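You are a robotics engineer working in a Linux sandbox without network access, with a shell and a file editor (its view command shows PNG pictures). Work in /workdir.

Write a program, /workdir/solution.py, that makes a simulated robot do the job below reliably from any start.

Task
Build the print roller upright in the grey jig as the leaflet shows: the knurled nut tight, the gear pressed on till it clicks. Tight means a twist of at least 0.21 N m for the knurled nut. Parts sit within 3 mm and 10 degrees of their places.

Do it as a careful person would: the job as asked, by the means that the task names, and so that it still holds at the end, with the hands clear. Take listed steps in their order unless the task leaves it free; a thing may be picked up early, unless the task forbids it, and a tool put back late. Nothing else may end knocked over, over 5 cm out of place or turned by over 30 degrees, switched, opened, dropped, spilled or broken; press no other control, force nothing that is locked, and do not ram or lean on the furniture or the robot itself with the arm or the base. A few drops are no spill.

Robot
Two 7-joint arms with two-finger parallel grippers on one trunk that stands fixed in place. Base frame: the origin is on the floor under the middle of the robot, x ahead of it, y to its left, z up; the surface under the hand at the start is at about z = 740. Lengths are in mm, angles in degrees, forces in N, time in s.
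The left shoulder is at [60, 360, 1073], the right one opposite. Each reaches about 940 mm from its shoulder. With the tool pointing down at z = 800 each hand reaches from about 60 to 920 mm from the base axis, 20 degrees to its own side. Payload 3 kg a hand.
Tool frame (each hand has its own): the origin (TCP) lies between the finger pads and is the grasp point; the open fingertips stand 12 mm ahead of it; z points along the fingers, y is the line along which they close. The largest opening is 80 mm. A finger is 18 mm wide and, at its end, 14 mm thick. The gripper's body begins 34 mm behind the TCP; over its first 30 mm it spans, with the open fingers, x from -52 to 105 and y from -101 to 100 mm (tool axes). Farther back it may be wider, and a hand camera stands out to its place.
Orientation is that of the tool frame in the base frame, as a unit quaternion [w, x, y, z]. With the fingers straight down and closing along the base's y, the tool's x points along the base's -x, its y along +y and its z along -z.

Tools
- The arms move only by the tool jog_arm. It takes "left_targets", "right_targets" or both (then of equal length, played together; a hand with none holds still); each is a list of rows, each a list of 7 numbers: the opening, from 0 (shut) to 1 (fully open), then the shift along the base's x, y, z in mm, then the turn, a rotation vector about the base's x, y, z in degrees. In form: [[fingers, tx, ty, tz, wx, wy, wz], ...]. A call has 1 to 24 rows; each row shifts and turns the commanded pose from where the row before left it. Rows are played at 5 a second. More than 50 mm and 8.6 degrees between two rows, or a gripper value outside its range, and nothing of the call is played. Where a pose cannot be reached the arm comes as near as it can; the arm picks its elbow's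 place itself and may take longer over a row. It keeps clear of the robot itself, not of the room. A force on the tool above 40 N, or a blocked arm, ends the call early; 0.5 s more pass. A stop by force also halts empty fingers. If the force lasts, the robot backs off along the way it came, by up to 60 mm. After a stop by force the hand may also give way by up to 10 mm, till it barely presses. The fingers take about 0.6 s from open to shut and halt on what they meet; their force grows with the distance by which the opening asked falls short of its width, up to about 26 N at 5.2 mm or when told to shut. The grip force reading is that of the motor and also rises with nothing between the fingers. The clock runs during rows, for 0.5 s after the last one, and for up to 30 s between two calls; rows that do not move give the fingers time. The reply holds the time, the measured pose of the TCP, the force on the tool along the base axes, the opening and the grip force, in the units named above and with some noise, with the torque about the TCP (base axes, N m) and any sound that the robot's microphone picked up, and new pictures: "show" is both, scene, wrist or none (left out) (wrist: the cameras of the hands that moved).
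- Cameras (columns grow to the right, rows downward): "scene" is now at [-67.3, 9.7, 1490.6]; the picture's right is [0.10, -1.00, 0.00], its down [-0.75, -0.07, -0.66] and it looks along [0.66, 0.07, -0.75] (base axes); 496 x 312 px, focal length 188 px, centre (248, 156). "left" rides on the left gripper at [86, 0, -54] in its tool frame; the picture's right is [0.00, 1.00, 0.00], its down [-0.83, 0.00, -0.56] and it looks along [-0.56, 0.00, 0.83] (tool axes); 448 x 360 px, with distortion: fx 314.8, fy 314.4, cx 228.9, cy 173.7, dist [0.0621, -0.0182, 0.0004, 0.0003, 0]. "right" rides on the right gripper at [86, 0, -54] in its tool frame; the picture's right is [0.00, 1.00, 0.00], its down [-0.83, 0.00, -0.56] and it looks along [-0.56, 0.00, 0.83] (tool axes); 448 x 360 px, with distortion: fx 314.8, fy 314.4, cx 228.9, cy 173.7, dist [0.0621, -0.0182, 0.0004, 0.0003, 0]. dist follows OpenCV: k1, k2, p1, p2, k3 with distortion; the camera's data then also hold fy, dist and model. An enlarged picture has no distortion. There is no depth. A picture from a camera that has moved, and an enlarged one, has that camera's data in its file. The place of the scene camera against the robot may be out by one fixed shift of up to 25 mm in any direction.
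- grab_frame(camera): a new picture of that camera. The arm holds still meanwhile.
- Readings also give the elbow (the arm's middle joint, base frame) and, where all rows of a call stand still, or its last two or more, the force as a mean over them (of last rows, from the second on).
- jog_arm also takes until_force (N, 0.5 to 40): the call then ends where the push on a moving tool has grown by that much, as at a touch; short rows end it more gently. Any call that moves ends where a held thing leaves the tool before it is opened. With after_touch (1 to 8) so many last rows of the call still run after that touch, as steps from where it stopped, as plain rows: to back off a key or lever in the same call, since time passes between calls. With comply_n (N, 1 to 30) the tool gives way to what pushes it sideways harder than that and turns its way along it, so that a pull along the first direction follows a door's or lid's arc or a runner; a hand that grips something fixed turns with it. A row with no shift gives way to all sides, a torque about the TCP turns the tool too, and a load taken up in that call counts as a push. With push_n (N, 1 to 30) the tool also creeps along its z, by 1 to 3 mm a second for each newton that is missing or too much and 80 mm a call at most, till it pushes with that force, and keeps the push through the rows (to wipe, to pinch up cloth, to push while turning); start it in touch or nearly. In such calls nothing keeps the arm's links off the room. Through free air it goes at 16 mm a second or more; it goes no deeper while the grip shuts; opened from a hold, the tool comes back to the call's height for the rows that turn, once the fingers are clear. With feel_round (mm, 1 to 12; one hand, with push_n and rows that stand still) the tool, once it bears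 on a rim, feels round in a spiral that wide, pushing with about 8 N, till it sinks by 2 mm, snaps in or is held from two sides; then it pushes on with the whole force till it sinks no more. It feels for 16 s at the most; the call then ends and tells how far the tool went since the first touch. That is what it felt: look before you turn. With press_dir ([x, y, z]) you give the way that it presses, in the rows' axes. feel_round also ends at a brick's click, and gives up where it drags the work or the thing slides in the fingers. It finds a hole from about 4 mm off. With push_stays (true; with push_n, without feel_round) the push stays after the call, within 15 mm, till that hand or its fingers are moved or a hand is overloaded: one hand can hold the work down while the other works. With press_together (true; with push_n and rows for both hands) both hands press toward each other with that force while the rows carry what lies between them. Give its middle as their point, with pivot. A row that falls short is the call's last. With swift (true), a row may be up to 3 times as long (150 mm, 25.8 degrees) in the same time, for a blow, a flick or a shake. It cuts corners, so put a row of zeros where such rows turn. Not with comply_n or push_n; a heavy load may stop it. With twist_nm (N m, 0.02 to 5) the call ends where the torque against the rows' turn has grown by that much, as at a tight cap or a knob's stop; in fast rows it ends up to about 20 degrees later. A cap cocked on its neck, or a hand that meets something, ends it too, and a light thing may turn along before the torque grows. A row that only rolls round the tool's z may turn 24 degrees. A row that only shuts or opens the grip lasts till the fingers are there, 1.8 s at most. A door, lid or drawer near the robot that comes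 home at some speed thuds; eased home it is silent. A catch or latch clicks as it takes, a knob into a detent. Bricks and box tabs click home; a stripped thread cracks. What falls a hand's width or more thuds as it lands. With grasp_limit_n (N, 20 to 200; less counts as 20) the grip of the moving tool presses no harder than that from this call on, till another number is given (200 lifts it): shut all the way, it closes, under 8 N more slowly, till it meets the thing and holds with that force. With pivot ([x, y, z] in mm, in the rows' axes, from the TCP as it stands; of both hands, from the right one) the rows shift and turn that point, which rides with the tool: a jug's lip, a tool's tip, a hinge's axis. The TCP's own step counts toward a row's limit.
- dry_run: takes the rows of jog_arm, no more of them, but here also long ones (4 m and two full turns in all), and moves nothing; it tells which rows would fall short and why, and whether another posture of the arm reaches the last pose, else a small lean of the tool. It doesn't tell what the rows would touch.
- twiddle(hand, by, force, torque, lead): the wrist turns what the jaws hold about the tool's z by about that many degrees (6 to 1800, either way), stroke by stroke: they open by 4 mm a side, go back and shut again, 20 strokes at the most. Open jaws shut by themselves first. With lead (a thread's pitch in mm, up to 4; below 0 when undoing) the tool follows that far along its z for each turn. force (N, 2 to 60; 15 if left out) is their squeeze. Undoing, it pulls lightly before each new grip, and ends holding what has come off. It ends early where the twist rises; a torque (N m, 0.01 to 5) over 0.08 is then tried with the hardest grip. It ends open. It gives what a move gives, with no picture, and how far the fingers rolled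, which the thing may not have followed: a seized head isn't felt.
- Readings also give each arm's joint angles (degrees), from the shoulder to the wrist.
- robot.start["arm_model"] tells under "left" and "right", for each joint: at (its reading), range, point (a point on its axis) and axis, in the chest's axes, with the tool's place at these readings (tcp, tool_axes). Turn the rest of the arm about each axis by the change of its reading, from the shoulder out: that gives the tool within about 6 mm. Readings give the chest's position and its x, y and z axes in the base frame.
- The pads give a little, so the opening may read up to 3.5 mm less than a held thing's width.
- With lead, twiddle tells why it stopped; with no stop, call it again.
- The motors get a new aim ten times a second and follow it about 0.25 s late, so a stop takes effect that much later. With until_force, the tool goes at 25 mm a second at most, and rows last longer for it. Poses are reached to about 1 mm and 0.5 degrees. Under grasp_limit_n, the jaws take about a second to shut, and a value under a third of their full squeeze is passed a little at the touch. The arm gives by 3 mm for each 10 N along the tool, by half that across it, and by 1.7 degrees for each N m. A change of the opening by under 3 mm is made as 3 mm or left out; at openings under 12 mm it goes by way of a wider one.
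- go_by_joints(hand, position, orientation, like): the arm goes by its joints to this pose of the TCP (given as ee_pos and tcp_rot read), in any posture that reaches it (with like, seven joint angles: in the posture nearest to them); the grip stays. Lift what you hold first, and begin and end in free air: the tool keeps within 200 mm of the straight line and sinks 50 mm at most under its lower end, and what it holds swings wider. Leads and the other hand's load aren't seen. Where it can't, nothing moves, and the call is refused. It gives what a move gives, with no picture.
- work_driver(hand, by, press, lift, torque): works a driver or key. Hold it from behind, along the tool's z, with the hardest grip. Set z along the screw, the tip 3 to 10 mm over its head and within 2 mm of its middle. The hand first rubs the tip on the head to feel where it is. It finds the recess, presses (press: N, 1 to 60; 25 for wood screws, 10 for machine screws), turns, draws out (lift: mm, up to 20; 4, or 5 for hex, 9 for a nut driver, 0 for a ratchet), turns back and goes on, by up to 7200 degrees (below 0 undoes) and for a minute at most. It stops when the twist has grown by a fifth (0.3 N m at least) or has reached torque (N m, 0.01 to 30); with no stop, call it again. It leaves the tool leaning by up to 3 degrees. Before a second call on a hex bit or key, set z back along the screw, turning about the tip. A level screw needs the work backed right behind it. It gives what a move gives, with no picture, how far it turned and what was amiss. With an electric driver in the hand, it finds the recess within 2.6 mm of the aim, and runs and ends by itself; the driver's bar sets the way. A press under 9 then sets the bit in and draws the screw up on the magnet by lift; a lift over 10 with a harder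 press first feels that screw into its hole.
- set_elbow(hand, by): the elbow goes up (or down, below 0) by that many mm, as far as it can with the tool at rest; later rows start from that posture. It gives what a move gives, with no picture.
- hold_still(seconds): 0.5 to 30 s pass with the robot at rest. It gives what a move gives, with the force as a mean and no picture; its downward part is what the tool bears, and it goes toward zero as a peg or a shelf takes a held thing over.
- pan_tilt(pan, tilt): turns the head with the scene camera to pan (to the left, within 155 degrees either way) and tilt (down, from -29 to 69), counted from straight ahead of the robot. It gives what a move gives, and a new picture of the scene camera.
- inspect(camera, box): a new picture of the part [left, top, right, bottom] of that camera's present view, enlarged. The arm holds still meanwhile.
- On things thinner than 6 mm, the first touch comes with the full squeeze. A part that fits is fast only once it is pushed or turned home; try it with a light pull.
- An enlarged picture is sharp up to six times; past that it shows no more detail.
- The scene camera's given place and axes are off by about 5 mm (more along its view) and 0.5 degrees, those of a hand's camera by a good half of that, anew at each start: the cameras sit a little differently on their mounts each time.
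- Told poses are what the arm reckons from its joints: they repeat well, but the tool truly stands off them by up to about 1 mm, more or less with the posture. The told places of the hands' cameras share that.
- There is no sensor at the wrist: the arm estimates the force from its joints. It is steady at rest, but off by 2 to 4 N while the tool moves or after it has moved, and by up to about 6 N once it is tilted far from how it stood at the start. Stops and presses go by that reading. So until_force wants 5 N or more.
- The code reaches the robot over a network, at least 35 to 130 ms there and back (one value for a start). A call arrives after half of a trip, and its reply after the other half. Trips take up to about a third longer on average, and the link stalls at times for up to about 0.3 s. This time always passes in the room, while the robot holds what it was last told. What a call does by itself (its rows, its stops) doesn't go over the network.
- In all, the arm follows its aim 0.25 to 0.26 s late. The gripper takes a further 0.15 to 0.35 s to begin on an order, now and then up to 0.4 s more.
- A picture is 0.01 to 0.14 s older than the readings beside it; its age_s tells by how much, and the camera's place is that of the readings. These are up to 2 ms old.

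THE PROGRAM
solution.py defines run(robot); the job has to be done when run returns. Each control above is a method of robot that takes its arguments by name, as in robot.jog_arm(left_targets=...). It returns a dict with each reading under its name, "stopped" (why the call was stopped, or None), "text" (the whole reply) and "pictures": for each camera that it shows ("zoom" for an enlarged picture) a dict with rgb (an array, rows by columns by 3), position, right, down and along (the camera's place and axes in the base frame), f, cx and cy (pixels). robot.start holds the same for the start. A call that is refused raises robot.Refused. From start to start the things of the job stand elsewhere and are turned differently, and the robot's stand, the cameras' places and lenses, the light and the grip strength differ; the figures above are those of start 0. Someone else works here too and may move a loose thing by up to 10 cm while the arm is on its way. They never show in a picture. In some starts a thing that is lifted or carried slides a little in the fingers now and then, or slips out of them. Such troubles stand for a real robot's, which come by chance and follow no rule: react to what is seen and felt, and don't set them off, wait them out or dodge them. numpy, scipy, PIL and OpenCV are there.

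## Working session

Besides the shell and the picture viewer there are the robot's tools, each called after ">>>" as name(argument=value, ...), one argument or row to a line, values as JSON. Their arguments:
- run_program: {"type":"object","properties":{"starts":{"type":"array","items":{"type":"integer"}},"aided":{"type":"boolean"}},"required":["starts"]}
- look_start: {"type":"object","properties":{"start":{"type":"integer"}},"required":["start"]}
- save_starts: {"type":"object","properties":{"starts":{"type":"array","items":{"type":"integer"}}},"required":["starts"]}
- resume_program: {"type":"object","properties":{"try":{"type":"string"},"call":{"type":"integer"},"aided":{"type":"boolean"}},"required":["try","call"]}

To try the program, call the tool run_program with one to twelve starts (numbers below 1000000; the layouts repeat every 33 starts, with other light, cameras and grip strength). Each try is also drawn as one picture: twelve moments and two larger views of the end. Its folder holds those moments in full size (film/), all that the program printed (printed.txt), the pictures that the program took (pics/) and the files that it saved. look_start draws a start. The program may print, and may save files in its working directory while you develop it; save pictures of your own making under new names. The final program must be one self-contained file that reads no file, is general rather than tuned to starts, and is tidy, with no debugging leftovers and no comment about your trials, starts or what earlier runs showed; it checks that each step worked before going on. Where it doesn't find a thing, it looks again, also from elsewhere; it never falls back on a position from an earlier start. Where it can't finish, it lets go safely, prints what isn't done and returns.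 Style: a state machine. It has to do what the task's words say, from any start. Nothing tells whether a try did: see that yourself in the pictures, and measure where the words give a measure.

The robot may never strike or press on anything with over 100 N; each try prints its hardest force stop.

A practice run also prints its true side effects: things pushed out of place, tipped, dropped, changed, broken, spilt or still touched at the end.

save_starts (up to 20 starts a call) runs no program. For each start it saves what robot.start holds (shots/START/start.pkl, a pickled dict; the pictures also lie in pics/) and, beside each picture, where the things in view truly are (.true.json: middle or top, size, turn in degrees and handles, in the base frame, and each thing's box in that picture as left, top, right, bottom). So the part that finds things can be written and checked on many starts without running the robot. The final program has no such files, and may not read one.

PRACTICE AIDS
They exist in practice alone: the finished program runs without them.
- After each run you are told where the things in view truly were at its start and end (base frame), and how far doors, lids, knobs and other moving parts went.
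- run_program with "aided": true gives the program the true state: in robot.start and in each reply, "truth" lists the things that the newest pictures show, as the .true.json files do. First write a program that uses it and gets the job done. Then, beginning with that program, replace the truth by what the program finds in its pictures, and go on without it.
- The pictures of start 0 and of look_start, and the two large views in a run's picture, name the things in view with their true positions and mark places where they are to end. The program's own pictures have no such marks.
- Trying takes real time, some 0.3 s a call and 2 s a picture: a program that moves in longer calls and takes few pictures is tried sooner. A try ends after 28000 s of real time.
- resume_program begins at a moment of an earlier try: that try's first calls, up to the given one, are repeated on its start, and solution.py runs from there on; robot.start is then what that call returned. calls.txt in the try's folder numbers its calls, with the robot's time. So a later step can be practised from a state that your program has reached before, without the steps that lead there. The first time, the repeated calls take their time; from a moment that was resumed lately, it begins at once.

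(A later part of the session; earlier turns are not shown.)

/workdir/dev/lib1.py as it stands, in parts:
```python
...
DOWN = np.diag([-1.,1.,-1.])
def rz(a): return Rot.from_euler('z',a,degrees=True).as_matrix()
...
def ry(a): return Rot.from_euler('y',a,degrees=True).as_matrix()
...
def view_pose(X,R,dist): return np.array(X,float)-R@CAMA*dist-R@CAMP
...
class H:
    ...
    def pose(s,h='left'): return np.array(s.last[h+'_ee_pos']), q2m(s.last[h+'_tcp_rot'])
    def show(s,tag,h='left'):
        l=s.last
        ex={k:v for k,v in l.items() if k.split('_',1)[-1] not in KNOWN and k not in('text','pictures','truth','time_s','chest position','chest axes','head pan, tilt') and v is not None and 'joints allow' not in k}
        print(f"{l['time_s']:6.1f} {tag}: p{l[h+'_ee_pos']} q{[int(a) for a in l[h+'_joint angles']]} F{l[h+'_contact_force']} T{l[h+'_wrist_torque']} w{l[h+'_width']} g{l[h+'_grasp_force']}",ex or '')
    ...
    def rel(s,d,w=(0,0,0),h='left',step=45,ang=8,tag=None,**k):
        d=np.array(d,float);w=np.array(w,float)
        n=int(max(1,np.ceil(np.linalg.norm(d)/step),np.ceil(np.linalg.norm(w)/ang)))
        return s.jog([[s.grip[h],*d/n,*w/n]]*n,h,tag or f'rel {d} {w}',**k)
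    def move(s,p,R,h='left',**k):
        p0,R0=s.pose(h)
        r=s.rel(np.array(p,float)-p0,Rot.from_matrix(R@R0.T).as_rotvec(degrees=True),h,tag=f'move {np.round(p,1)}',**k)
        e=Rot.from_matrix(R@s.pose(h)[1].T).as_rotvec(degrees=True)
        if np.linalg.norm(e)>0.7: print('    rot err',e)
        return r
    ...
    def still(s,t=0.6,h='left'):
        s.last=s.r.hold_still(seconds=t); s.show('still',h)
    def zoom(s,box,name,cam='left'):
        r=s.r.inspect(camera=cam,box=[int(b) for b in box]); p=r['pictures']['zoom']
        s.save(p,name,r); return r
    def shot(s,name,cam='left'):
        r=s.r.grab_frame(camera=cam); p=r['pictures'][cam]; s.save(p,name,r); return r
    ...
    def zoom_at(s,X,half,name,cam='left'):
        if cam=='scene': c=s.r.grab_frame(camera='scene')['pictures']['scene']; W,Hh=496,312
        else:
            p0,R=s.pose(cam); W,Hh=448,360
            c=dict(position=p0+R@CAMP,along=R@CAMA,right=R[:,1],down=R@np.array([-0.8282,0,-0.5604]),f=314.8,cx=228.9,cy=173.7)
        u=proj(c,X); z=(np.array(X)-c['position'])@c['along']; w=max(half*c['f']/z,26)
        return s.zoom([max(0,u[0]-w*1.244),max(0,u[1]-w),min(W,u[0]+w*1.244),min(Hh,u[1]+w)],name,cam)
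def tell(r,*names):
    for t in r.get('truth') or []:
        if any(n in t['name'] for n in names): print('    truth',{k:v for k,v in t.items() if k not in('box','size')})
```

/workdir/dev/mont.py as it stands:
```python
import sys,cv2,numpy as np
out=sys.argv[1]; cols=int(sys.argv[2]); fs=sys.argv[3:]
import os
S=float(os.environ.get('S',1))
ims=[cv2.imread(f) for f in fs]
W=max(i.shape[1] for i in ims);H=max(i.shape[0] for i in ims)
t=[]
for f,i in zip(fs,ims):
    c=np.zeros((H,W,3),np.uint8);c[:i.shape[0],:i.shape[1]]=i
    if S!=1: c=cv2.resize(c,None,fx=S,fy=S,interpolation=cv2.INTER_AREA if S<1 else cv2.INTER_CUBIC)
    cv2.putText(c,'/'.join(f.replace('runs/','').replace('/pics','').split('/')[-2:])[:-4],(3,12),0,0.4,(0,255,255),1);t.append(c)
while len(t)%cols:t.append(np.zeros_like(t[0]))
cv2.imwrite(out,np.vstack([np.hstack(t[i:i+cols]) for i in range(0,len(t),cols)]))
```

```bash
cd /workdir; sed -i "s/and 'joints allow' not in k}/and 'joints allow' not in k and 'stopped in' not in k and 'right_mean' not in k}/" dev/lib1.py; cd runs/011_start0; head -26 printed.txt | cut -c1-300;  python3 ../../dev/mont.py ../../dev/a.png 3 disc0.png disc1.png disc2.png discr1.png discr2.png red0.png
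```

```text
  73.6 move [ 618  109 1000]: p[617.7, 109.2, 999.7] q[37, 15, -14, 109, 4, 55, 36] F[-1.4, -0.4, -1.1] T[0.05, 0.03, 0.08] w71.8 g0.0 
  75.2 move [618 109 800]: p[618.9, 109.5, 801.3] q[35, 35, -11, 112, 11, 33, 31] F[-1.9, 0.3, 0.2] T[-0.04, -0.15, 0.04] w71.8 g0.0 
  76.3 still: p[618.5, 109.7, 800.9] q[35, 35, -11, 112, 11, 33, 31] F[-1.9, -0.1, -0.3] T[0.03, -0.13, 0.06] w71.8 g0.0 {'left_mean force': [-1.8, -0.19, -0.42], 'right_mean force': [-1.83, -2.08, 0.63]}
  77.7 move [618.  109.  753.5]: p[617.6, 108.0, 753.7] q[34, 41, -9, 110, 13, 29, 30] F[-0.3, -0.2, 0.2] T[0.07, 0.08, 0.13] w71.8 g0.1 
  78.8 still: p[617.5, 108.1, 753.9] q[34, 41, -9, 110, 13, 29, 30] F[-0.4, 0.0, 0.2] T[0.05, 0.09, 0.11] w71.8 g0.1 {'left_mean force': [-0.32, -0.1, 0.12], 'right_mean force': [-1.77, -1.9, 0.64]}
  80.6 fingers 0: p[617.5, 108.1, 754.0] q[34, 41, -9, 110, 13, 29, 30] F[-0.5, -0.1, 0.4] T[0.07, 0.05, 0.1] w52.4 g25.8 {'left_mean force': [-0.42, -0.09, 0.24], 'right_mean force': [-1.74, -1.94, 0.63]}
  82.2 rel [  0.   0. 200.] [0. 0. 0.]: p[617.8, 108.2, 954.0] q[37, 18, -13, 111, 6, 50, 35] F[-0.7, 0.0, -1.2] T[0.11, 0.07, 0.07] w52.4 g25.6 
    truth {'name': 'bearer disc', 'centre': [618.0, 108.0, 944.0], 'yaw': -75.0, 'tilt': 0, 'foot_top_z': [940.0, 948.0]}
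    truth {'name': 'bearer disc', 'centre': [558.0, 208.0, 744.0], 'yaw': 97.0, 'tilt': 0, 'foot_top_z': [740.0, 748.0]}
  83.6 move [764.3 135.  954. ]: p[764.4, 135.1, 953.8] q[25, 41, -10, 75, 8, 63, 13] F[-1.2, -1.2, -0.8] T[0.12, -0.01, 0.03] w52.4 g26.3 
  84.8 still: p[764.0, 135.3, 953.7] q[25, 41, -10, 75, 8, 63, 13] F[-1.2, -1.1, -1.2] T[0.15, -0.02, 0.02] w52.4 g26.3 {'left_mean force': [-1.12, -1.15, -1.21], 'right_mean force': [-1.08, -2.57, -0.01]}
  85.6 move [764.3 135.  944. ]: p[764.2, 135.2, 944.2] q[25, 42, -10, 75, 7, 62, 13] F[-0.8, -0.1, -0.4] T[0.11, -0.07, 0.03] w52.4 g25.7 
  87.9 move [764.3 135.  899. ]: p[764.5, 135.0, 898.8] q[26, 45, -12, 76, 10, 59, 12] F[-1.5, -0.4, -0.8] T[0.12, -0.07, 0.11] w52.4 g26.2 
  89.6 fingers 70: p[764.6, 135.0, 898.9] q[26, 45, -12, 76, 10, 59, 12] F[-1.1, -0.4, -0.4] T[0.12, -0.06, 0.09] w70.2 g0.0 {'left_mean force': [-1.22, -0.45, -0.54], 'right_mean force': [-0.29, -2.35, 0.15], 'heard': 'thud'}
  90.8 still: p[764.5, 135.0, 898.9] q[26, 45, -12, 76, 10, 59, 12] F[-1.3, -0.5, -0.1] T[0.13, -0.07, 0.09] w70.2 g0.1 {'left_mean force': [-1.19, -0.42, -0.41], 'right_mean force': [-0.34, -2.36, 0.14]}
    truth {'name': 'square spindle', 'centre': [765.0, 135.0, 840.0], 'yaw': 1.0, 'tilt': 0, 'foot_top_z': [750.0, 930.0]}
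    truth {'name': 'bearer disc', 'centre': [765.0, 134.0, 780.0], 'yaw': -89.0, 'tilt': 0, 'foot_top_z': [776.0, 784.0]}
    truth {'name': 'bearer disc', 'centre': [558.0, 208.0, 744.0], 'yaw': 97.0, 'tilt': 0, 'foot_top_z': [740.0, 748.0]}
  92.0 rel [  0.   0. 100.] [0. 0. 0.]: p[765.0, 135.0, 998.2] q[26, 40, -12, 71, 8, 69, 13] F[-1.7, -0.1, -0.8] T[0.11, -0.13, 0.16] w70.2 g0.0 
  93.4 move [ 658  202 1000]: p[656.6, 201.6, 999.5] q[24, 15, -10, 108, 3, 55, -16] F[-1.4, -1.2, -1.2] T[0.09, -0.14, 0.08] w70.2 g0.1 
  94.9 move [658 202 800]: p[658.5, 202.2, 800.9] q[22, 35, -8, 110, 8, 34, -19] F[-2.2, -0.5, 0.1] T[0.14, -0.1, 0.11] w70.2 g0.1 
  96.1 still: p[658.3, 202.4, 800.9] q[22, 35, -8, 110, 8, 33, -19] F[-1.6, -0.1, -0.6] T[0.08, -0.06, 0.11] w70.2 g0.0 {'left_mean force': [-1.76, -0.13, -0.6], 'right_mean force': [0.1, -4.24, 1.19]}
  97.2 move [658 202 763]: p[658.7, 201.7, 763.4] q[21, 40, -6, 109, 9, 30, -20] F[-2.1, -1.0, -0.1] T[0.07, -0.11, 0.07] w70.2 g0.1 
  98.4 still: p[658.4, 201.7, 763.2] q[21, 40, -6, 109, 9, 30, -20] F[-2.0, -0.9, -0.5] T[0.07, -0.14, 0.09] w70.2 g0.0 {'left_mean force': [-1.9, -0.84, -0.38], 'right_mean force': [-0.18, -4.14, 1.1]}
  99.9 fingers 0: p[658.4, 201.7, 763.2] q[21, 40, -6, 109, 9, 30, -20] F[-1.9, -0.8, -0.4] T[0.06, -0.12, 0.07] w50.8 g26.1 {'left_mean force': [-1.89, -0.79, -0.39], 'right_mean force': [-0.19, -4.15, 1.1]}
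 101.6 rel [  0.   0. 200.] [0. 0. 0.]: p[658.3, 201.9, 963.0] q[23, 19, -9, 109, 3, 51, -16] F[-2.5, 0.1, -0.3] T[0.04, -0.15, 0.07] w40.8 g0.1 {'stopped': 'stopped in row 5 (left hand): the held thing left the tool; the commanded pose is now the measured one', 'heard': 'thud', 'stopped in row 5 (l
```

View /workdir/dev/a.png

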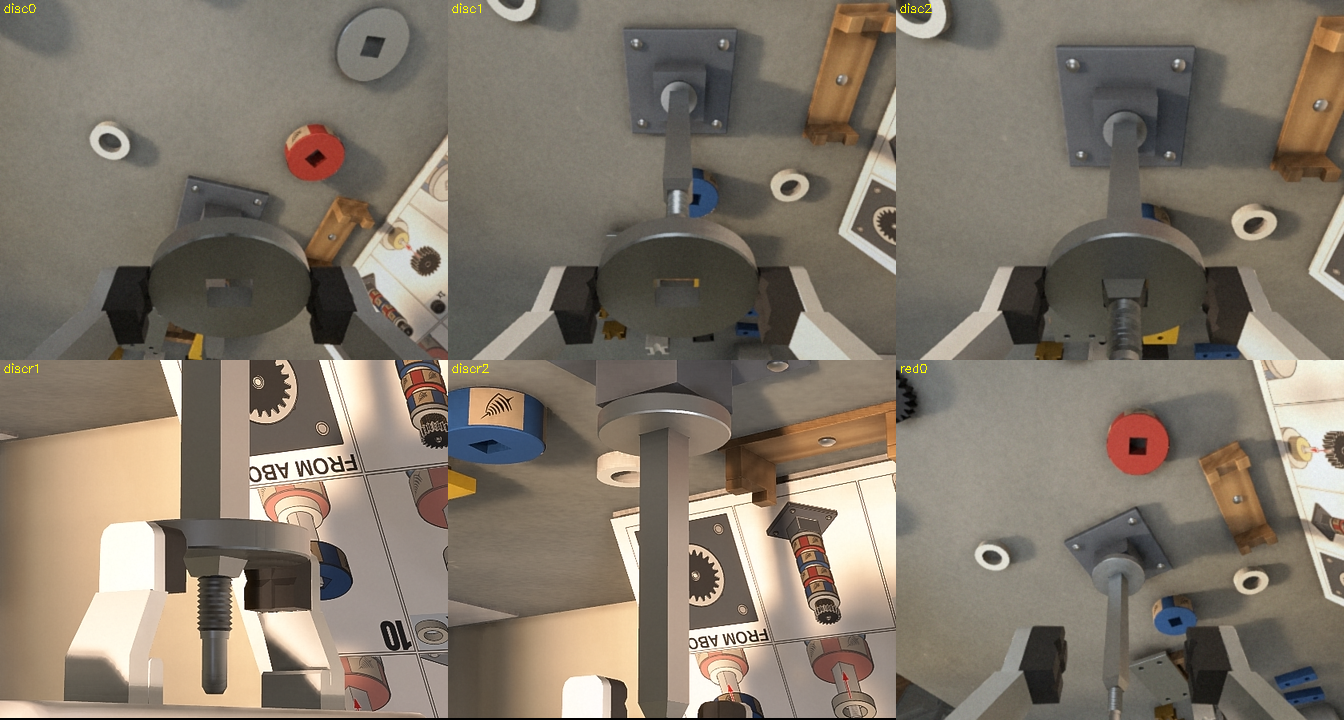

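```bash
cd /workdir; cat dev/lib1.py > solution.py; cat >> solution.py <<'E'
def lean(az,th): return rz(az)@ry(-th)@rz(180)@DOWN
def run(robot):
    h=H(robot,0.7)
    J=np.array([765,135,770.])
    h.move([650,135,1000],rz(-90)@DOWN)
    h.move([700,135,1000],rz(-179)@DOWN)
    for th,off in [(35,0),(40,1),(45,2),(45,5),(50,3),(55,5),(60,6)]:
        R=lean(0,th)
        h.move([765-off,135,960],R); h.still(); h.move([765-off,135,920],R)
        h.rel([0,0,-125],until_force=6,step=10)
        print('>>>',th,off,h.last['left_ee_pos'])
        tell(h.zoom_at(J+[0,0,120],80,f'r{th}_{off}','right'),'spindle'); h.shot(f'l{th}_{off}')
        h.move([765-off-2,135,960],R,step=20)
E
```

```text
(no output)
```

>>> resume_program(
  try="010_start0",
  call=45,
  aided=true,
)

```text
start 0: the program ran to its end; ended at 147 s after 51 calls; force stops 0; side effects: none; picture: runs/012_start0/film.png
truly, at the start (base frame, mm): square spindle middle [763.0, 270.0, 769.0], turned 0.0 degrees; bearer disc middle [618.0, 109.0, 744.0], turned -75.0 degrees; red print ring middle [591.0, -108.0, 750.0], turned -66.0 degrees; white spacer middle [698.0, 13.0, 744.0], turned -93.0 degrees; blue print ring middle [400.0, 153.0, 750.0], turned 72.0 degrees; white spacer middle [443.0, 328.0, 744.0], turned -161.0 degrees; red print ring middle [658.0, 202.0, 750.0], turned 61.0 degrees; white spacer middle [871.0, 250.0, 744.0], turned -33.0 degrees; blue print ring middle [878.0, 150.0, 750.0], turned -6.0 degrees; bearer disc middle [558.0, 208.0, 744.0], turned 97.0 degrees; knurled nut middle [474.0, 44.0, 746.0], turned 86.0 degrees; black drive gear middle [532.0, 51.0, 745.0], turned -94.0 degrees; leaflet middle [727.0, 413.0, 873.0], turned 1.0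 degrees
truly, at the end (base frame, mm): square spindle middle [765.0, 135.0, 840.0], turned 0.0 degrees; bearer disc middle [618.0, 109.0, 744.0], turned -75.0 degrees; red print ring middle [591.0, -108.0, 750.0], turned -66.0 degrees; white spacer middle [698.0, 13.0, 744.0], turned -93.0 degrees; blue print ring middle [400.0, 153.0, 750.0], turned 72.0 degrees; red print ring middle [658.0, 202.0, 750.0], turned 61.0 degrees; white spacer middle [871.0, 250.0, 744.0], turned -33.0 degrees; blue print ring middle [878.0, 150.0, 750.0], turned -6.0 degrees; bearer disc middle [558.0, 208.0, 744.0], turned 97.0 degrees; knurled nut middle [474.0, 44.0, 746.0], turned 86.0 degrees; black drive gear middle [532.0, 51.0, 745.0], turned -94.0 degrees; leaflet middle [727.0, 413.0, 873.0], turned 1.0 degrees; yellow delivery plate middle [987.0, 175.0, 758.0], turned 0.0 degrees; feed table middle [987.0, 83.0, 757.0], turned 0.0 degrees; tall white bearing middle [1087.0, 106.0, 759.0], turned -1.0 degrees; black pressure block middle [1087.0, 172.0, 750.0], turned 1.0 degrees
s asked; the commanded pose now lies on the row's line, as far along as the tool got"}
>>> 50 3 [761.9, 135.2, 831.2]
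    truth {'name': 'square spindle', 'centre': [765.0, 135.0, 840.0], 'yaw': 0.0, 'tilt': 0, 'foot_top_z': [750.0, 930.0]}
 126.9 move [760 135 960]: p[759.8, 134.7, 960.7] q[50, 38, -44, 106, -58, -7, -94] F[-1.4, 0.6, 0.9] T[0.01, -0.11, -0.04] w55.9 g0.0 
 128.4 move [760 135 960]: p[759.9, 136.6, 959.2] q[63, 50, -62, 107, -52, -19, -86] F[-3.0, 1.9, 1.3] T[-0.2, -0.27, -0.16] w55.9 g0.1 
 129.5 still: p[760.0, 136.5, 959.3] q[63, 50, -62, 107, -52, -19, -86] F[-2.9, 1.8, 1.3] T[-0.18, -0.26, -0.14] w55.9 g0.0 {'left_mean force': [-2.9, 1.73, 1.27]}
 130.3 move [760 135 920]: p[760.3, 134.5, 921.3] q[65, 58, -63, 107, -42, -22, -89] F[-2.9, 1.4, 1.8] T[-0.09, -0.2, -0.02] w55.9 g0.0 
 135.0 rel [   0.    0. -125.] [0. 0. 0.]: p[760.7, 135.4, 828.0] q[65, 74, -63, 104, -30, -27, -87] F[-2.6, 2.3, 1.4] T[-0.15, -0.25, -0.18] w55.9 g0.1 {'stopped': "stopped in row 11 (left hand): the force on the tool changed by as much as was asked; the commanded pose now lies on the row's line, as far along as the tool got"}
>>> 55 5 [760.7, 135.4, 828.0]
    truth {'name': 'square spindle', 'centre': [765.0, 135.0, 840.0], 'yaw': 0.0, 'tilt': 0, 'foot_top_z': [750.0, 930.0]}
 137.8 move [758 135 960]: p[757.7, 133.1, 959.3] q[64, 49, -61, 108, -48, -18, -90] F[-2.9, 2.3, 0.1] T[-0.18, -0.29, -0.13] w55.9 g0.1 
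 138.6 move [759 135 960]: p[758.6, 135.0, 960.4] q[70, 59, -70, 110, -39, -25, -89] F[-2.7, 1.8, 0.7] T[-0.15, -0.12, -0.19] w55.9 g0.0 
 139.8 still: p[758.6, 134.7, 960.4] q[70, 60, -70, 110, -39, -25, -89] F[-2.9, 1.2, 1.2] T[-0.14, -0.12, -0.16] w55.9 g0.1 {'left_mean force': [-2.89, 1.34, 1.13]}
 140.5 move [759 135 920]: p[758.6, 135.2, 920.1] q[70, 67, -70, 109, -33, -28, -88] F[-2.4, 1.6, 1.6] T[-0.04, -0.11, -0.21] w55.9 g0.1 
 145.3 rel [   0.    0. -125.] [0. 0. 0.]: p[759.7, 134.4, 823.8] q[68, 82, -67, 105, -21, -31, -86] F[-2.0, 2.4, 2.3] T[-0.08, -0.23, -0.22] w55.9 g0.1 {'stopped': "stopped in row 11 (left hand): the force on the tool changed by as much as was asked; the commanded pose now lies on the row's line, as far along as the tool got"}
>>> 60 6 [759.7, 134.4, 823.8]
    truth {'name': 'square spindle', 'centre': [765.0, 135.0, 840.0], 'yaw': 0.0, 'tilt': 0, 'foot_top_z': [750.0, 930.0]}
 147.4 move [757 135 960]: p[756.3, 135.5, 959.8] q[71, 60, -70, 111, -38, -25, -88] F[-0.7, 2.2, 1.2] T[-0.08, -0.13, -0.35] w55.9 g0.1
```

```bash
cd /workdir/runs/012_start0; grep -B1 '>>>' printed.txt | cut -c1-150;  python3 ../../dev/mont.py ../../dev/a.png 4 r35_0.png r40_1.png r45_2.png r45_5.png l35_0.png l40_1.png l45_2.png l45_5.png
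```

```text
  86.2 rel [   0.    0. -125.] [0. 0. 0.]: p[765.0, 134.2, 834.1] q[29, 45, -16, 101, -29, 1, -128] F[-2.4, 1.4, 1.3] T[0.0, -0.27, -0.04] w55.9 g0.1 
>>> 35 0 [765.0, 134.2, 834.1]
--
  95.7 rel [   0.    0. -125.] [0. 0. 0.]: p[764.8, 135.0, 832.1] q[37, 48, -26, 101, -37, -6, -115] F[-2.5, 1.7, 1.4] T[-0.1, -0.17, 0.03] w55.9 g0.1
>>> 40 1 [764.8, 135.0, 832.1]
--
 105.3 rel [   0.    0. -125.] [0. 0. 0.]: p[763.0, 134.4, 828.3] q[48, 55, -41, 101, -41, -14, -101] F[-1.4, 1.2, 1.0] T[-0.06, -0.2, 0.04] w55.9 g0.
>>> 45 2 [763.0, 134.4, 828.3]
--
 115.0 rel [   0.    0. -125.] [0. 0. 0.]: p[760.0, 134.4, 826.8] q[50, 56, -43, 101, -44, -15, -96] F[-2.5, 1.2, 0.7] T[-0.12, -0.39, 0.04] w55.9 g0.
>>> 45 5 [760.0, 134.4, 826.8]
--
 124.8 rel [   0.    0. -125.] [0. 0. 0.]: p[761.9, 135.2, 831.2] q[59, 65, -56, 101, -41, -22, -87] F[-3.0, 1.2, 1.3] T[-0.06, -0.46, -0.06] w55.9 g0
>>> 50 3 [761.9, 135.2, 831.2]
--
 135.0 rel [   0.    0. -125.] [0. 0. 0.]: p[760.7, 135.4, 828.0] q[65, 74, -63, 104, -30, -27, -87] F[-2.6, 2.3, 1.4] T[-0.15, -0.25, -0.18] w55.9 g0
>>> 55 5 [760.7, 135.4, 828.0]
--
 145.3 rel [   0.    0. -125.] [0. 0. 0.]: p[759.7, 134.4, 823.8] q[68, 82, -67, 105, -21, -31, -86] F[-2.0, 2.4, 2.3] T[-0.08, -0.23, -0.22] w55.9 g0
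>>> 60 6 [759.7, 134.4, 823.8]
```

View /workdir/dev/a.png

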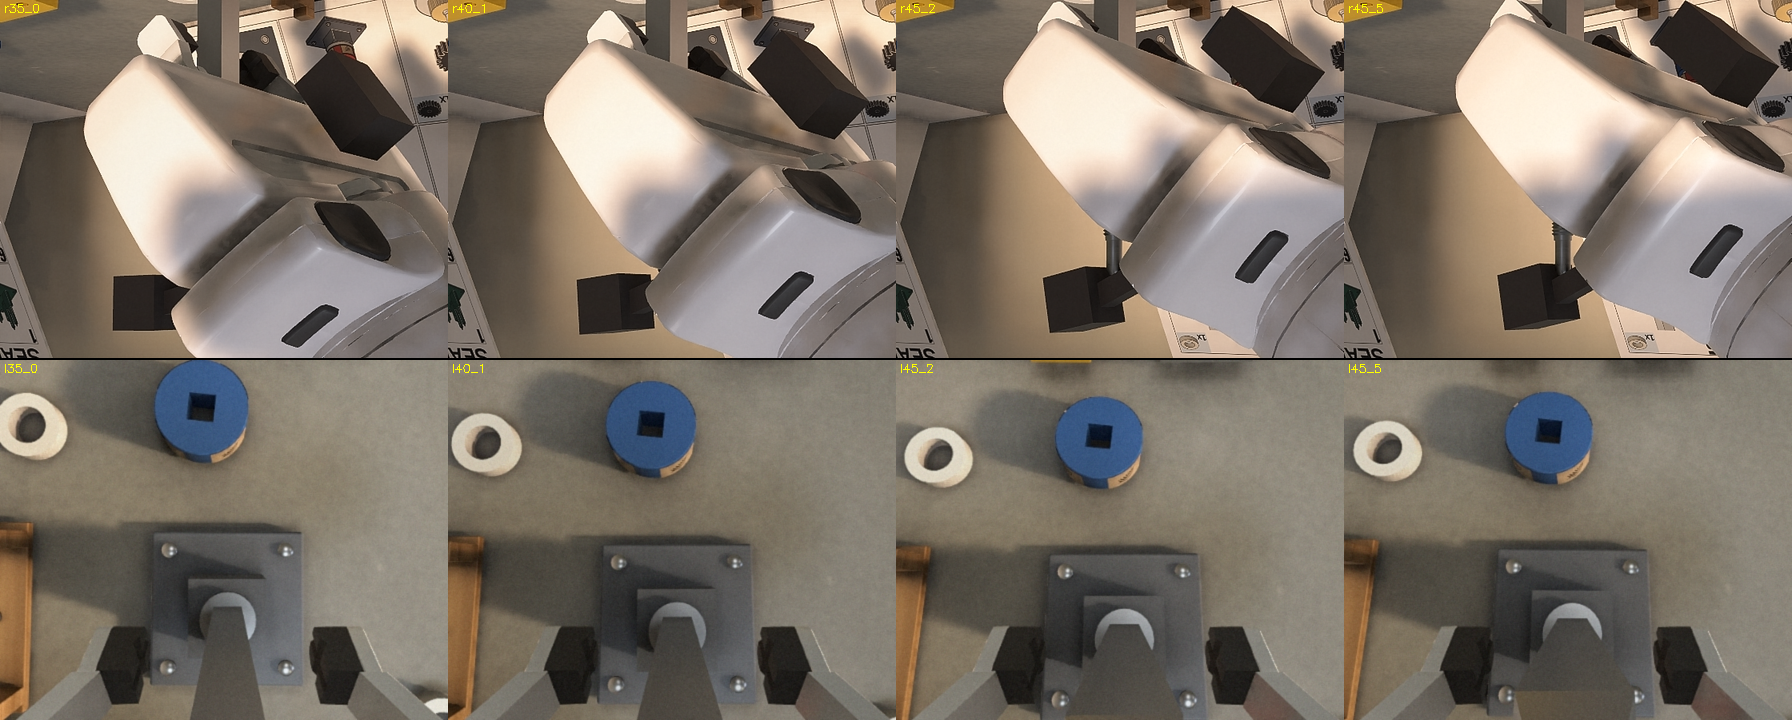

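```bash
cd /workdir; cat dev/lib1.py > solution.py; cat >> solution.py <<'E'
def lean(az,th): return rz(az)@ry(-th)@rz(180)@DOWN
def quat(R): x,y,z,w=Rot.from_matrix(R).as_quat(); return [w,x,y,z]
def run(robot):
    h=H(robot,1)
    r=robot.dry_run(left_targets=[[1,100,-200,0,0,0,-90],[1,0,0,-200,0,0,-90]]); print(r['text'], list(r))
    r=robot.dry_run(left_targets=[[1,100,-200,0,0,0,-90],[1,400,0,-200,0,0,-90]]); print(r['text'], list(r))
    h.move([350,-450,1100],DOWN,'right')
    def gj(p,R,like):
        try:
            h.last=robot.go_by_joints(hand='left',position=p,orientation=quat(R),like=like); h.show(f'gj {p} {like}')
        except robot.Refused as e: print('refused',e)
    gj([500,150,1050],DOWN,[25,0,0,120,0,50,25])
    gj([500,150,1050],DOWN,[60,0,-35,120,0,50,25])
    gj([600,150,1000],lean(0,40),[20,20,0,120,-10,0,-150])
    gj([600,150,1000],lean(90,40),[20,20,0,120,-40,40,-60])
    gj([600,150,1000],lean(-90,40),[20,20,0,120,40,40,100])
    gj([600,150,1000],lean(0,90),[66,63,-48,102,-137,45,16])
    gj([600,150,1000],lean(0,0),[20,20,0,120,0,50,-160])
    gj([600,150,1000],lean(-90,0),[20,20,0,120,0,50,110])
    h.move([1000,150,1000],lean(-90,0)); print(h.last['text'])
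    h.rel([-50,0,0])
    h.rel([-50,0,0])
    h.move([600,150,1000],lean(-180,0))
    for az in (135,90,45,0,-30,0,45,90,135,180,225,180,135,90):
        h.move([560,150,850],lean(az,40))
E
```

```text
(no output)
```

>>> run_program(
  starts=[20],
  aided=true,
)

```text
start 20: the program ran to its end; ended at 69 s after 29 calls; force stops 0; side effects: none; picture: runs/013_start20/film.png
truly, at the start (base frame, mm): square spindle middle [713.0, 370.0, 769.0], turned 0.0 degrees; bearer disc middle [506.0, 103.0, 744.0], turned 117.0 degrees; red print ring middle [447.0, 425.0, 750.0], turned -178.0 degrees; white spacer middle [585.0, 392.0, 744.0], turned 177.0 degrees; blue print ring middle [322.0, 240.0, 750.0], turned -99.0 degrees; white spacer middle [391.0, 120.0, 744.0], turned 102.0 degrees; red print ring middle [637.0, 18.0, 750.0], turned 74.0 degrees; white spacer middle [607.0, 168.0, 744.0], turned 129.0 degrees; blue print ring middle [773.0, 35.0, 750.0], turned 105.0 degrees; bearer disc middle [417.0, 267.0, 744.0], turned -11.0 degrees; knurled nut middle [432.0, 179.0, 746.0], turned 178.0 degrees; black drive gear middle [311.0, 130.0, 745.0], turned -151.0 degrees; leaflet middle [715.0, 529.0, 873.0], turned 0.0 degrees
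truly, at the end (base frame, mm): square spindle middle [713.0, 370.0, 769.0], turned 0.0 degrees; bearer disc middle [506.0, 103.0, 744.0], turned 117.0 degrees; red print ring middle [447.0, 425.0, 750.0], turned -178.0 degrees; white spacer middle [585.0, 392.0, 744.0], turned 177.0 degrees; blue print ring middle [322.0, 240.0, 750.0], turned -99.0 degrees; white spacer middle [391.0, 120.0, 744.0], turned 102.0 degrees; red print ring middle [637.0, 18.0, 750.0], turned 74.0 degrees; white spacer middle [607.0, 168.0, 744.0], turned 129.0 degrees; bearer disc middle [417.0, 267.0, 744.0], turned -11.0 degrees; knurled nut middle [432.0, 179.0, 746.0], turned 178.0 degrees; black drive gear middle [311.0, 130.0, 745.0], turned -151.0 degrees; leaflet middle [715.0, 529.0, 873.0], turned 0.0 degrees; yellow delivery plate middle [937.0, 275.0, 758.0], turned 0.0 degrees
29.9, -432.1, 1329.0]
left joints allow a turn about the tool's z of: [320.0, -10.0]
chest position: [-0.0, 0.0, 1072.7]
chest axes: [[1.0, 0.0, 0.0], [0.0, 1.0, 0.0], [0.0, 0.0, 1.0]]
head pan, tilt: [12.9, 51.0]
  38.6 rel [-50.   0.   0.] [0. 0. 0.]: p[776.2, 151.4, 999.4] q[19, 40, -4, 69, 3, 70, 104] F[0.8, -1.4, -2.4] T[0.13, 0.07, 0.06] w80.0 g0.0 
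  39.7 rel [-50.   0.   0.] [0. 0. 0.]: p[726.2, 150.3, 999.8] q[21, 30, -4, 86, 2, 63, 106] F[1.3, -2.3, -0.7] T[0.39, -0.02, 0.07] w80.0 g0.0 
  42.7 move [ 600  150 1000]: p[600.3, 151.1, 999.7] q[13, 9, 7, 117, -1, 53, 22] F[0.8, -1.9, 0.0] T[0.15, -0.09, -0.06] w80.0 g0.0 
  45.0 move [560 150 850]: p[560.4, 149.5, 850.7] q[19, 39, 8, 94, -16, 86, -9] F[-3.2, -2.2, 0.2] T[0.04, -0.34, -0.21] w80.0 g0.0 
  46.8 move [560 150 850]: p[559.5, 150.0, 849.9] q[22, 30, 10, 110, -41, 70, -31] F[-1.8, -0.6, 0.2] T[0.09, -0.23, -0.14] w80.0 g0.0 
  48.6 move [560 150 850]: p[560.6, 150.3, 849.0] q[20, 21, 9, 128, -71, 44, -45] F[0.9, -3.2, 0.1] T[0.14, 0.04, 0.16] w80.0 g0.0 
  50.7 move [560 150 850]: p[559.7, 149.9, 850.7] q[14, 19, 5, 131, -121, 16, -43] F[0.2, -1.8, 0.0] T[0.26, -0.09, 0.14] w80.0 g0.1 
  52.2 move [560 150 850]: p[560.1, 148.7, 851.1] q[-17, 26, 34, 124, -162, 6, -38] F[0.5, -3.2, 0.5] T[0.26, 0.01, 0.17] w80.0 g0.0 
  53.6 move [560 150 850]: p[560.1, 151.4, 848.7] q[-4, 21, 24, 132, -121, 21, -47] F[1.8, -1.7, 0.0] T[0.07, 0.02, 0.08] w80.0 g0.0 
  55.5 move [560 150 850]: p[559.7, 149.9, 849.5] q[4, 23, 26, 128, -76, 50, -43] F[1.0, -1.3, 0.5] T[0.13, -0.15, 0.02] w80.0 g0.0 
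  57.3 move [560 150 850]: p[560.0, 148.9, 851.1] q[9, 33, 25, 109, -47, 75, -27] F[-0.6, -2.0, 0.8] T[0.1, -0.19, 0.0] w80.0 g0.2 
  59.4 move [560 150 850]: p[560.4, 150.2, 849.4] q[7, 41, 23, 93, -24, 88, -4] F[-2.0, -1.5, -1.6] T[0.09, -0.23, -0.17] w80.0 g0.0 
  61.3 move [560 150 850]: p[559.3, 150.6, 850.1] q[1, 40, 20, 95, 0, 84, 21] F[0.1, -1.3, -0.4] T[0.2, -0.08, -0.08] w80.0 g0.2 
  63.2 move [560 150 850]: p[560.9, 151.0, 849.6] q[-7, 32, 21, 112, 25, 62, 41] F[0.7, -2.7, 0.4] T[0.37, 0.0, -0.15] w80.0 g0.1 
  65.1 move [560 150 850]: p[559.6, 149.2, 850.5] q[0, 41, 21, 94, 0, 84, 21] F[-1.1, -1.2, 0.6] T[0.05, -0.25, -0.14] w80.0 g0.0 
  67.0 move [560 150 850]: p[560.8, 149.0, 849.6] q[8, 41, 23, 93, -24, 88, -4] F[-0.9, -2.5, -0.7] T[0.24, -0.22, -0.21] w80.0 g0.0 
  68.8 move [560 150 850]: p[559.7, 150.2, 850.9] q[8, 33, 26, 109, -48, 75, -27] F[-1.1, -1.7, 0.3] T[0.05, -0.16, -0.16] w80.0 g0.0
```

```bash
cd /workdir/runs/013_start20; head -32 printed.txt | cut -c1-600
```

```text
every row is in reach ['stopped', 'text', 'every row is in reach', 'truth', 'pictures']
left hand would fall short: row 2 (row 2: the arm is stretched; short by 132.0 mm and 27.0 degrees; no clear posture reaches the last pose from here) ['stopped', 'text', 'left hand would fall short', 'truth', 'pictures']
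   3.3 move [ 350 -450 1100]: p[349.2, -449.4, 1099.7] q[11, -51, -23, 154, -19, 75, 0] F[1.1, -0.4, 0.3] T[0.02, 0.28, -0.17] w80.0 g0.0 
   5.4 gj [500, 150, 1050] [25, 0, 0, 120, 0, 50, 25]: p[500.3, 149.3, 1050.3] q[21, -8, 3, 131, 0, 57, 25] F[1.5, -2.4, 0.2] T[0.24, 0.1, -0.02] w80.0 g0.0 
   7.3 gj [500, 150, 1050] [60, 0, -35, 120, 0, 50, 25]: p[499.9, 149.9, 1049.9] q[58, -10, -31, 131, -6, 57, 30] F[0.1, -1.8, 1.7] T[0.18, 0.05, 0.03] w80.0 g0.0 
  11.2 gj [600, 150, 1000] [20, 20, 0, 120, -10, 0, -150]: p[599.9, 149.9, 1000.2] q[67, 5, -51, 135, -67, 8, -97] F[0.7, -1.9, 1.2] T[0.08, 0.09, 0.23] w80.0 g0.0 
  13.9 gj [600, 150, 1000] [20, 20, 0, 120, -40, 40, -60]: p[600.2, 150.2, 999.8] q[55, 23, -26, 101, -24, 78, -51] F[-2.1, -1.3, 0.0] T[0.0, -0.26, -0.34] w80.0 g0.1 
  17.6 gj [600, 150, 1000] [20, 20, 0, 120, 40, 40, 100]: p[600.3, 150.1, 1000.0] q[-4, 8, 17, 123, 50, 50, 68] F[2.1, -1.7, 0.2] T[0.21, 0.14, -0.15] w80.0 g0.0 
  22.9 gj [600, 150, 1000] [66, 63, -48, 102, -137, 45, 16]: p[600.4, 149.9, 1000.4] q[102, 24, -72, 140, -142, 51, 1] F[2.1, -2.3, 1.4] T[-0.06, 0.08, 0.61] w80.0 g0.0 
  27.5 gj [600, 150, 1000] [20, 20, 0, 120, 0, 50, -160]: p[600.1, 150.2, 999.9] q[19, 9, 1, 117, 0, 53, -158] F[1.9, -1.7, 0.3] T[0.12, 0.09, -0.16] w80.0 g0.0 
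  34.6 gj [600, 150, 1000] [20, 20, 0, 120, 0, 50, 110]: p[600.2, 150.1, 1000.2] q[27, 9, -6, 117, 1, 53, 110] F[-0.7, -3.2, -0.8] T[0.37, -0.03, -0.15] w80.0 g0.0 
  37.2 move [1000  150 1000]: p[826.5, 150.4, 1000.2] q[16, 66, -4, 24, 3, 89, 104] F[1.3, -2.7, 0.9] T[0.15, 0.22, 0.06] w80.0 g0.0 {'left hand out of reach, approached as far as the arm can': 'row 6 (row 6: the arm is stretched; short by 40.0 mm and 0.0 degrees)'}
time_s: 37.2
left_ee_pos: [826.5, 150.4, 1000.2]
left_tcp_rot: [0.0, -0.706, 0.708, 0.0]
left_contact_force: [1.3, -2.7, 0.9]
left_wrist_torque: [0.15, 0.22, 0.06]
left_width: 80.0
left_grasp_force: 0.0
left_joint angles: [16.3, 66.1, -4.0, 24.1, 3.7, 89.8, 104.6]
left_elbow: [370.9, 274.9, 1126.0]
left hand out of reach, approached as far as the arm can: row 6 (row 6: the arm is stretched; short by 40.0 mm and 0.0 degrees)
right_ee_pos: [349.6, -450.5, 1099.8]
right_tcp_rot: [0.0, -0.001, 1.0, 0.0]
right_contact_force: [2.1, -1.9, -0.3]
right_wrist_torque: [0.13, 0.15, -0.08]
right_width: 80.0
right_grasp_force: 0.0
right_joint angles: [11.4, -51.5, -23.8, 154.5, -19.1, 75.4, 1.0]
right_elbow: [-129.9, -432.1, 1329.0]
left joints allow a turn about the tool's z of: [320.0, -10.0]
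chest position: [-0.0, 0.0, 1072.7]
```

```bash
cd /workdir; df -h . | tail -1; cat dev/lib1.py > solution.py; cat >> solution.py <<'E'
def lean(az,th): return rz(az)@ry(-th)@rz(180)@DOWN
def run(robot):
    h=H(robot,1); T={}; idx={}
    def save(p,name,r):
        for t in r.get('truth') or []: T[(t['name'],tuple(t['centre']))]=t
        cv2.imwrite(name+'.png',np.ascontiguousarray(p['rgb'][:,:,::-1])); d={k:v for k,v in p.items() if k!='rgb'}
        d['truth']=r.get('truth'); d['tcp']=h.pose(); idx[name]=d
    h.save=save; h.show=lambda *a,**k: (h.last['stopped'] or 'reach' in h.last['text']) and print(a,h.last['stopped'],[l for l in h.last['text'].split('\n') if 'reach' in l])
    for t in robot.start['truth']: T[(t['name'],tuple(t['centre']))]=t
    h.move([450,-450,1100],DOWN,'right')
    h.move([*h.pose()[0][:2],1080],DOWN)
    for n,(x,y,th) in enumerate([(430,330,30),(430,30,30),(660,30,15),(660,270,15)]):
        h.move([x,y,1070],lean(180,th)); h.still(0.5); h.shot(f's{n}')
        for k,b in enumerate([[0,0,250,200],[198,0,448,200],[0,130,250,330],[198,130,448,330]]): h.zoom(b,f's{n}_{k}')
    S=np.array([k[1] for k in T if 'spindle' in k[0]][-1]); J=S+[2,-135,1]
    h.move([680,J[1],1070],lean(270,0)); h.still(0.5); h.shot('leafA')
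    h.move([680,J[1],1070],lean(270,-25)); h.still(0.5); h.shot('leafB')
    def look(X,R,d,name,half):
        h.move(view_pose(X,R,d),R); h.still(0.5); h.zoom_at(X,half,name)
    look(S,lean(270,10),300,'sp0',85); h.shot('sp0w')
    for i in (-1,1): h.zoom_at(S+[60*i,0,0],32,f'sp0_{i}')
    look(J,lean(270,10),220,'j0',55)
    look(J,lean(180,0),200,'j1',55)
    look(J,lean(90,30),200,'j2',55)
    look(J,lean(20,15),200,'j3',55)
    look(J,lean(90,-15),220,'j4',55)
    done=set()
    for k in list(T):
        c=np.array(k[1]); r=np.linalg.norm(c[:2]-[60,360])
        if k[0].split()[-1] in('ring','disc','spacer','nut','gear') and k[0] not in done and 380<r<740 and c[1]<J[1]+70:
            done.add(k[0]); R=lean(90,0 if k[0].split()[-1] in('nut','gear') else 40)
            h.move([*h.pose()[0][:2],900],R); h.move([c[0],c[1],830],R); h.still(0.5); h.zoom_at(c,36,'p_'+k[0].split()[0])
    pickle.dump((idx,T),open('idx.pkl','wb'))
E
```

```text
/dev/vda        252G  1.6G   80G   2% /
```

>>> run_program(
  starts=[0,19],
  aided=true,
)

```text
start 0: the program ran to its end; ended at 70 s after 81 calls; force stops 0; side effects: none; picture: runs/014_start0/film.png
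truly, at the start (base frame, mm): square spindle middle [763.0, 270.0, 769.0], turned 0.0 degrees; bearer disc middle [618.0, 109.0, 744.0], turned -75.0 degrees; red print ring middle [591.0, -108.0, 750.0], turned -66.0 degrees; white spacer middle [698.0, 13.0, 744.0], turned -93.0 degrees; blue print ring middle [400.0, 153.0, 750.0], turned 72.0 degrees; white spacer middle [443.0, 328.0, 744.0], turned -161.0 degrees; red print ring middle [658.0, 202.0, 750.0], turned 61.0 degrees; white spacer middle [871.0, 250.0, 744.0], turned -33.0 degrees; blue print ring middle [878.0, 150.0, 750.0], turned -6.0 degrees; bearer disc middle [558.0, 208.0, 744.0], turned 97.0 degrees; knurled nut middle [474.0, 44.0, 746.0], turned 86.0 degrees; black drive gear middle [532.0, 51.0, 745.0], turned -94.0 degrees; leaflet middle [727.0, 413.0, 873.0], turned 1.0 degrees
truly, at the end (base frame, mm): square spindle middle [763.0, 270.0, 769.0], turned 0.0 degrees; bearer disc middle [618.0, 109.0, 744.0], turned -75.0 degrees; red print ring middle [591.0, -108.0, 750.0], turned -66.0 degrees; blue print ring middle [400.0, 153.0, 750.0], turned 72.0 degrees; white spacer middle [443.0, 328.0, 744.0], turned -161.0 degrees; red print ring middle [658.0, 202.0, 750.0], turned 61.0 degrees; white spacer middle [871.0, 250.0, 744.0], turned -33.0 degrees; blue print ring middle [878.0, 150.0, 750.0], turned -6.0 degrees; bearer disc middle [558.0, 208.0, 744.0], turned 97.0 degrees; knurled nut middle [474.0, 44.0, 746.0], turned 86.0 degrees; black drive gear middle [532.0, 51.0, 745.0], turned -94.0 degrees; leaflet middle [727.0, 413.0, 873.0], turned 1.0 degrees
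    rot err [0.04 0.76 0.16]
('move [ 591. -108.  830.]', 'left') None ['left hand out of reach, approached as far as the arm can: row 6 (row 6: the arm is stretched; short by 11.0 mm and 0.0 degrees)']

start 19: the program ran to its end; ended at 65 s after 77 calls; force stops 0; side effects: none; picture: runs/014_start19/film.png
truly, at the start (base frame, mm): square spindle middle [813.0, 420.0, 769.0], turned 0.0 degrees; bearer disc middle [626.0, 340.0, 744.0], turned -98.0 degrees; red print ring middle [437.0, 211.0, 750.0], turned 38.0 degrees; white spacer middle [380.0, 324.0, 744.0], turned -114.0 degrees; blue print ring middle [923.0, 196.0, 750.0], turned 99.0 degrees; white spacer middle [541.0, 318.0, 744.0], turned 119.0 degrees; red print ring middle [761.0, 356.0, 750.0], turned -145.0 degrees; white spacer middle [940.0, 371.0, 744.0], turned -34.0 degrees; blue print ring middle [707.0, 271.0, 750.0], turned -172.0 degrees; bearer disc middle [660.0, 178.0, 744.0], turned 20.0 degrees; knurled nut middle [724.0, 88.0, 746.0], turned -119.0 degrees; black drive gear middle [535.0, 528.0, 745.0], turned 172.0 degrees
truly, at the end (base frame, mm): square spindle middle [813.0, 420.0, 769.0], turned 0.0 degrees; bearer disc middle [626.0, 340.0, 744.0], turned -98.0 degrees; red print ring middle [437.0, 211.0, 750.0], turned 38.0 degrees; white spacer middle [380.0, 324.0, 744.0], turned -114.0 degrees; blue print ring middle [923.0, 196.0, 750.0], turned 99.0 degrees; white spacer middle [541.0, 318.0, 744.0], turned 119.0 degrees; red print ring middle [761.0, 356.0, 750.0], turned -145.0 degrees; white spacer middle [940.0, 371.0, 744.0], turned -34.0 degrees; blue print ring middle [707.0, 271.0, 750.0], turned -172.0 degrees;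 bearer disc middle [660.0, 178.0, 744.0], turned 20.0 degrees; knurled nut middle [724.0, 88.0, 746.0], turned -119.0 degrees; black drive gear middle [535.0, 528.0, 745.0], turned 172.0 degrees; yellow delivery plate middle [1037.0, 325.0, 758.0], turned 0.0 degrees
```

```bash
cd /workdir/runs; python3 ../dev/mont.py ../dev/a.png 4 014_start0/s?.png 014_start19/s?.png 014_start19/{leafA,leafB,sp0,j2}.png 014_start0/p_{bearer,white,black,blue}.png
```

```text
(no output)
```

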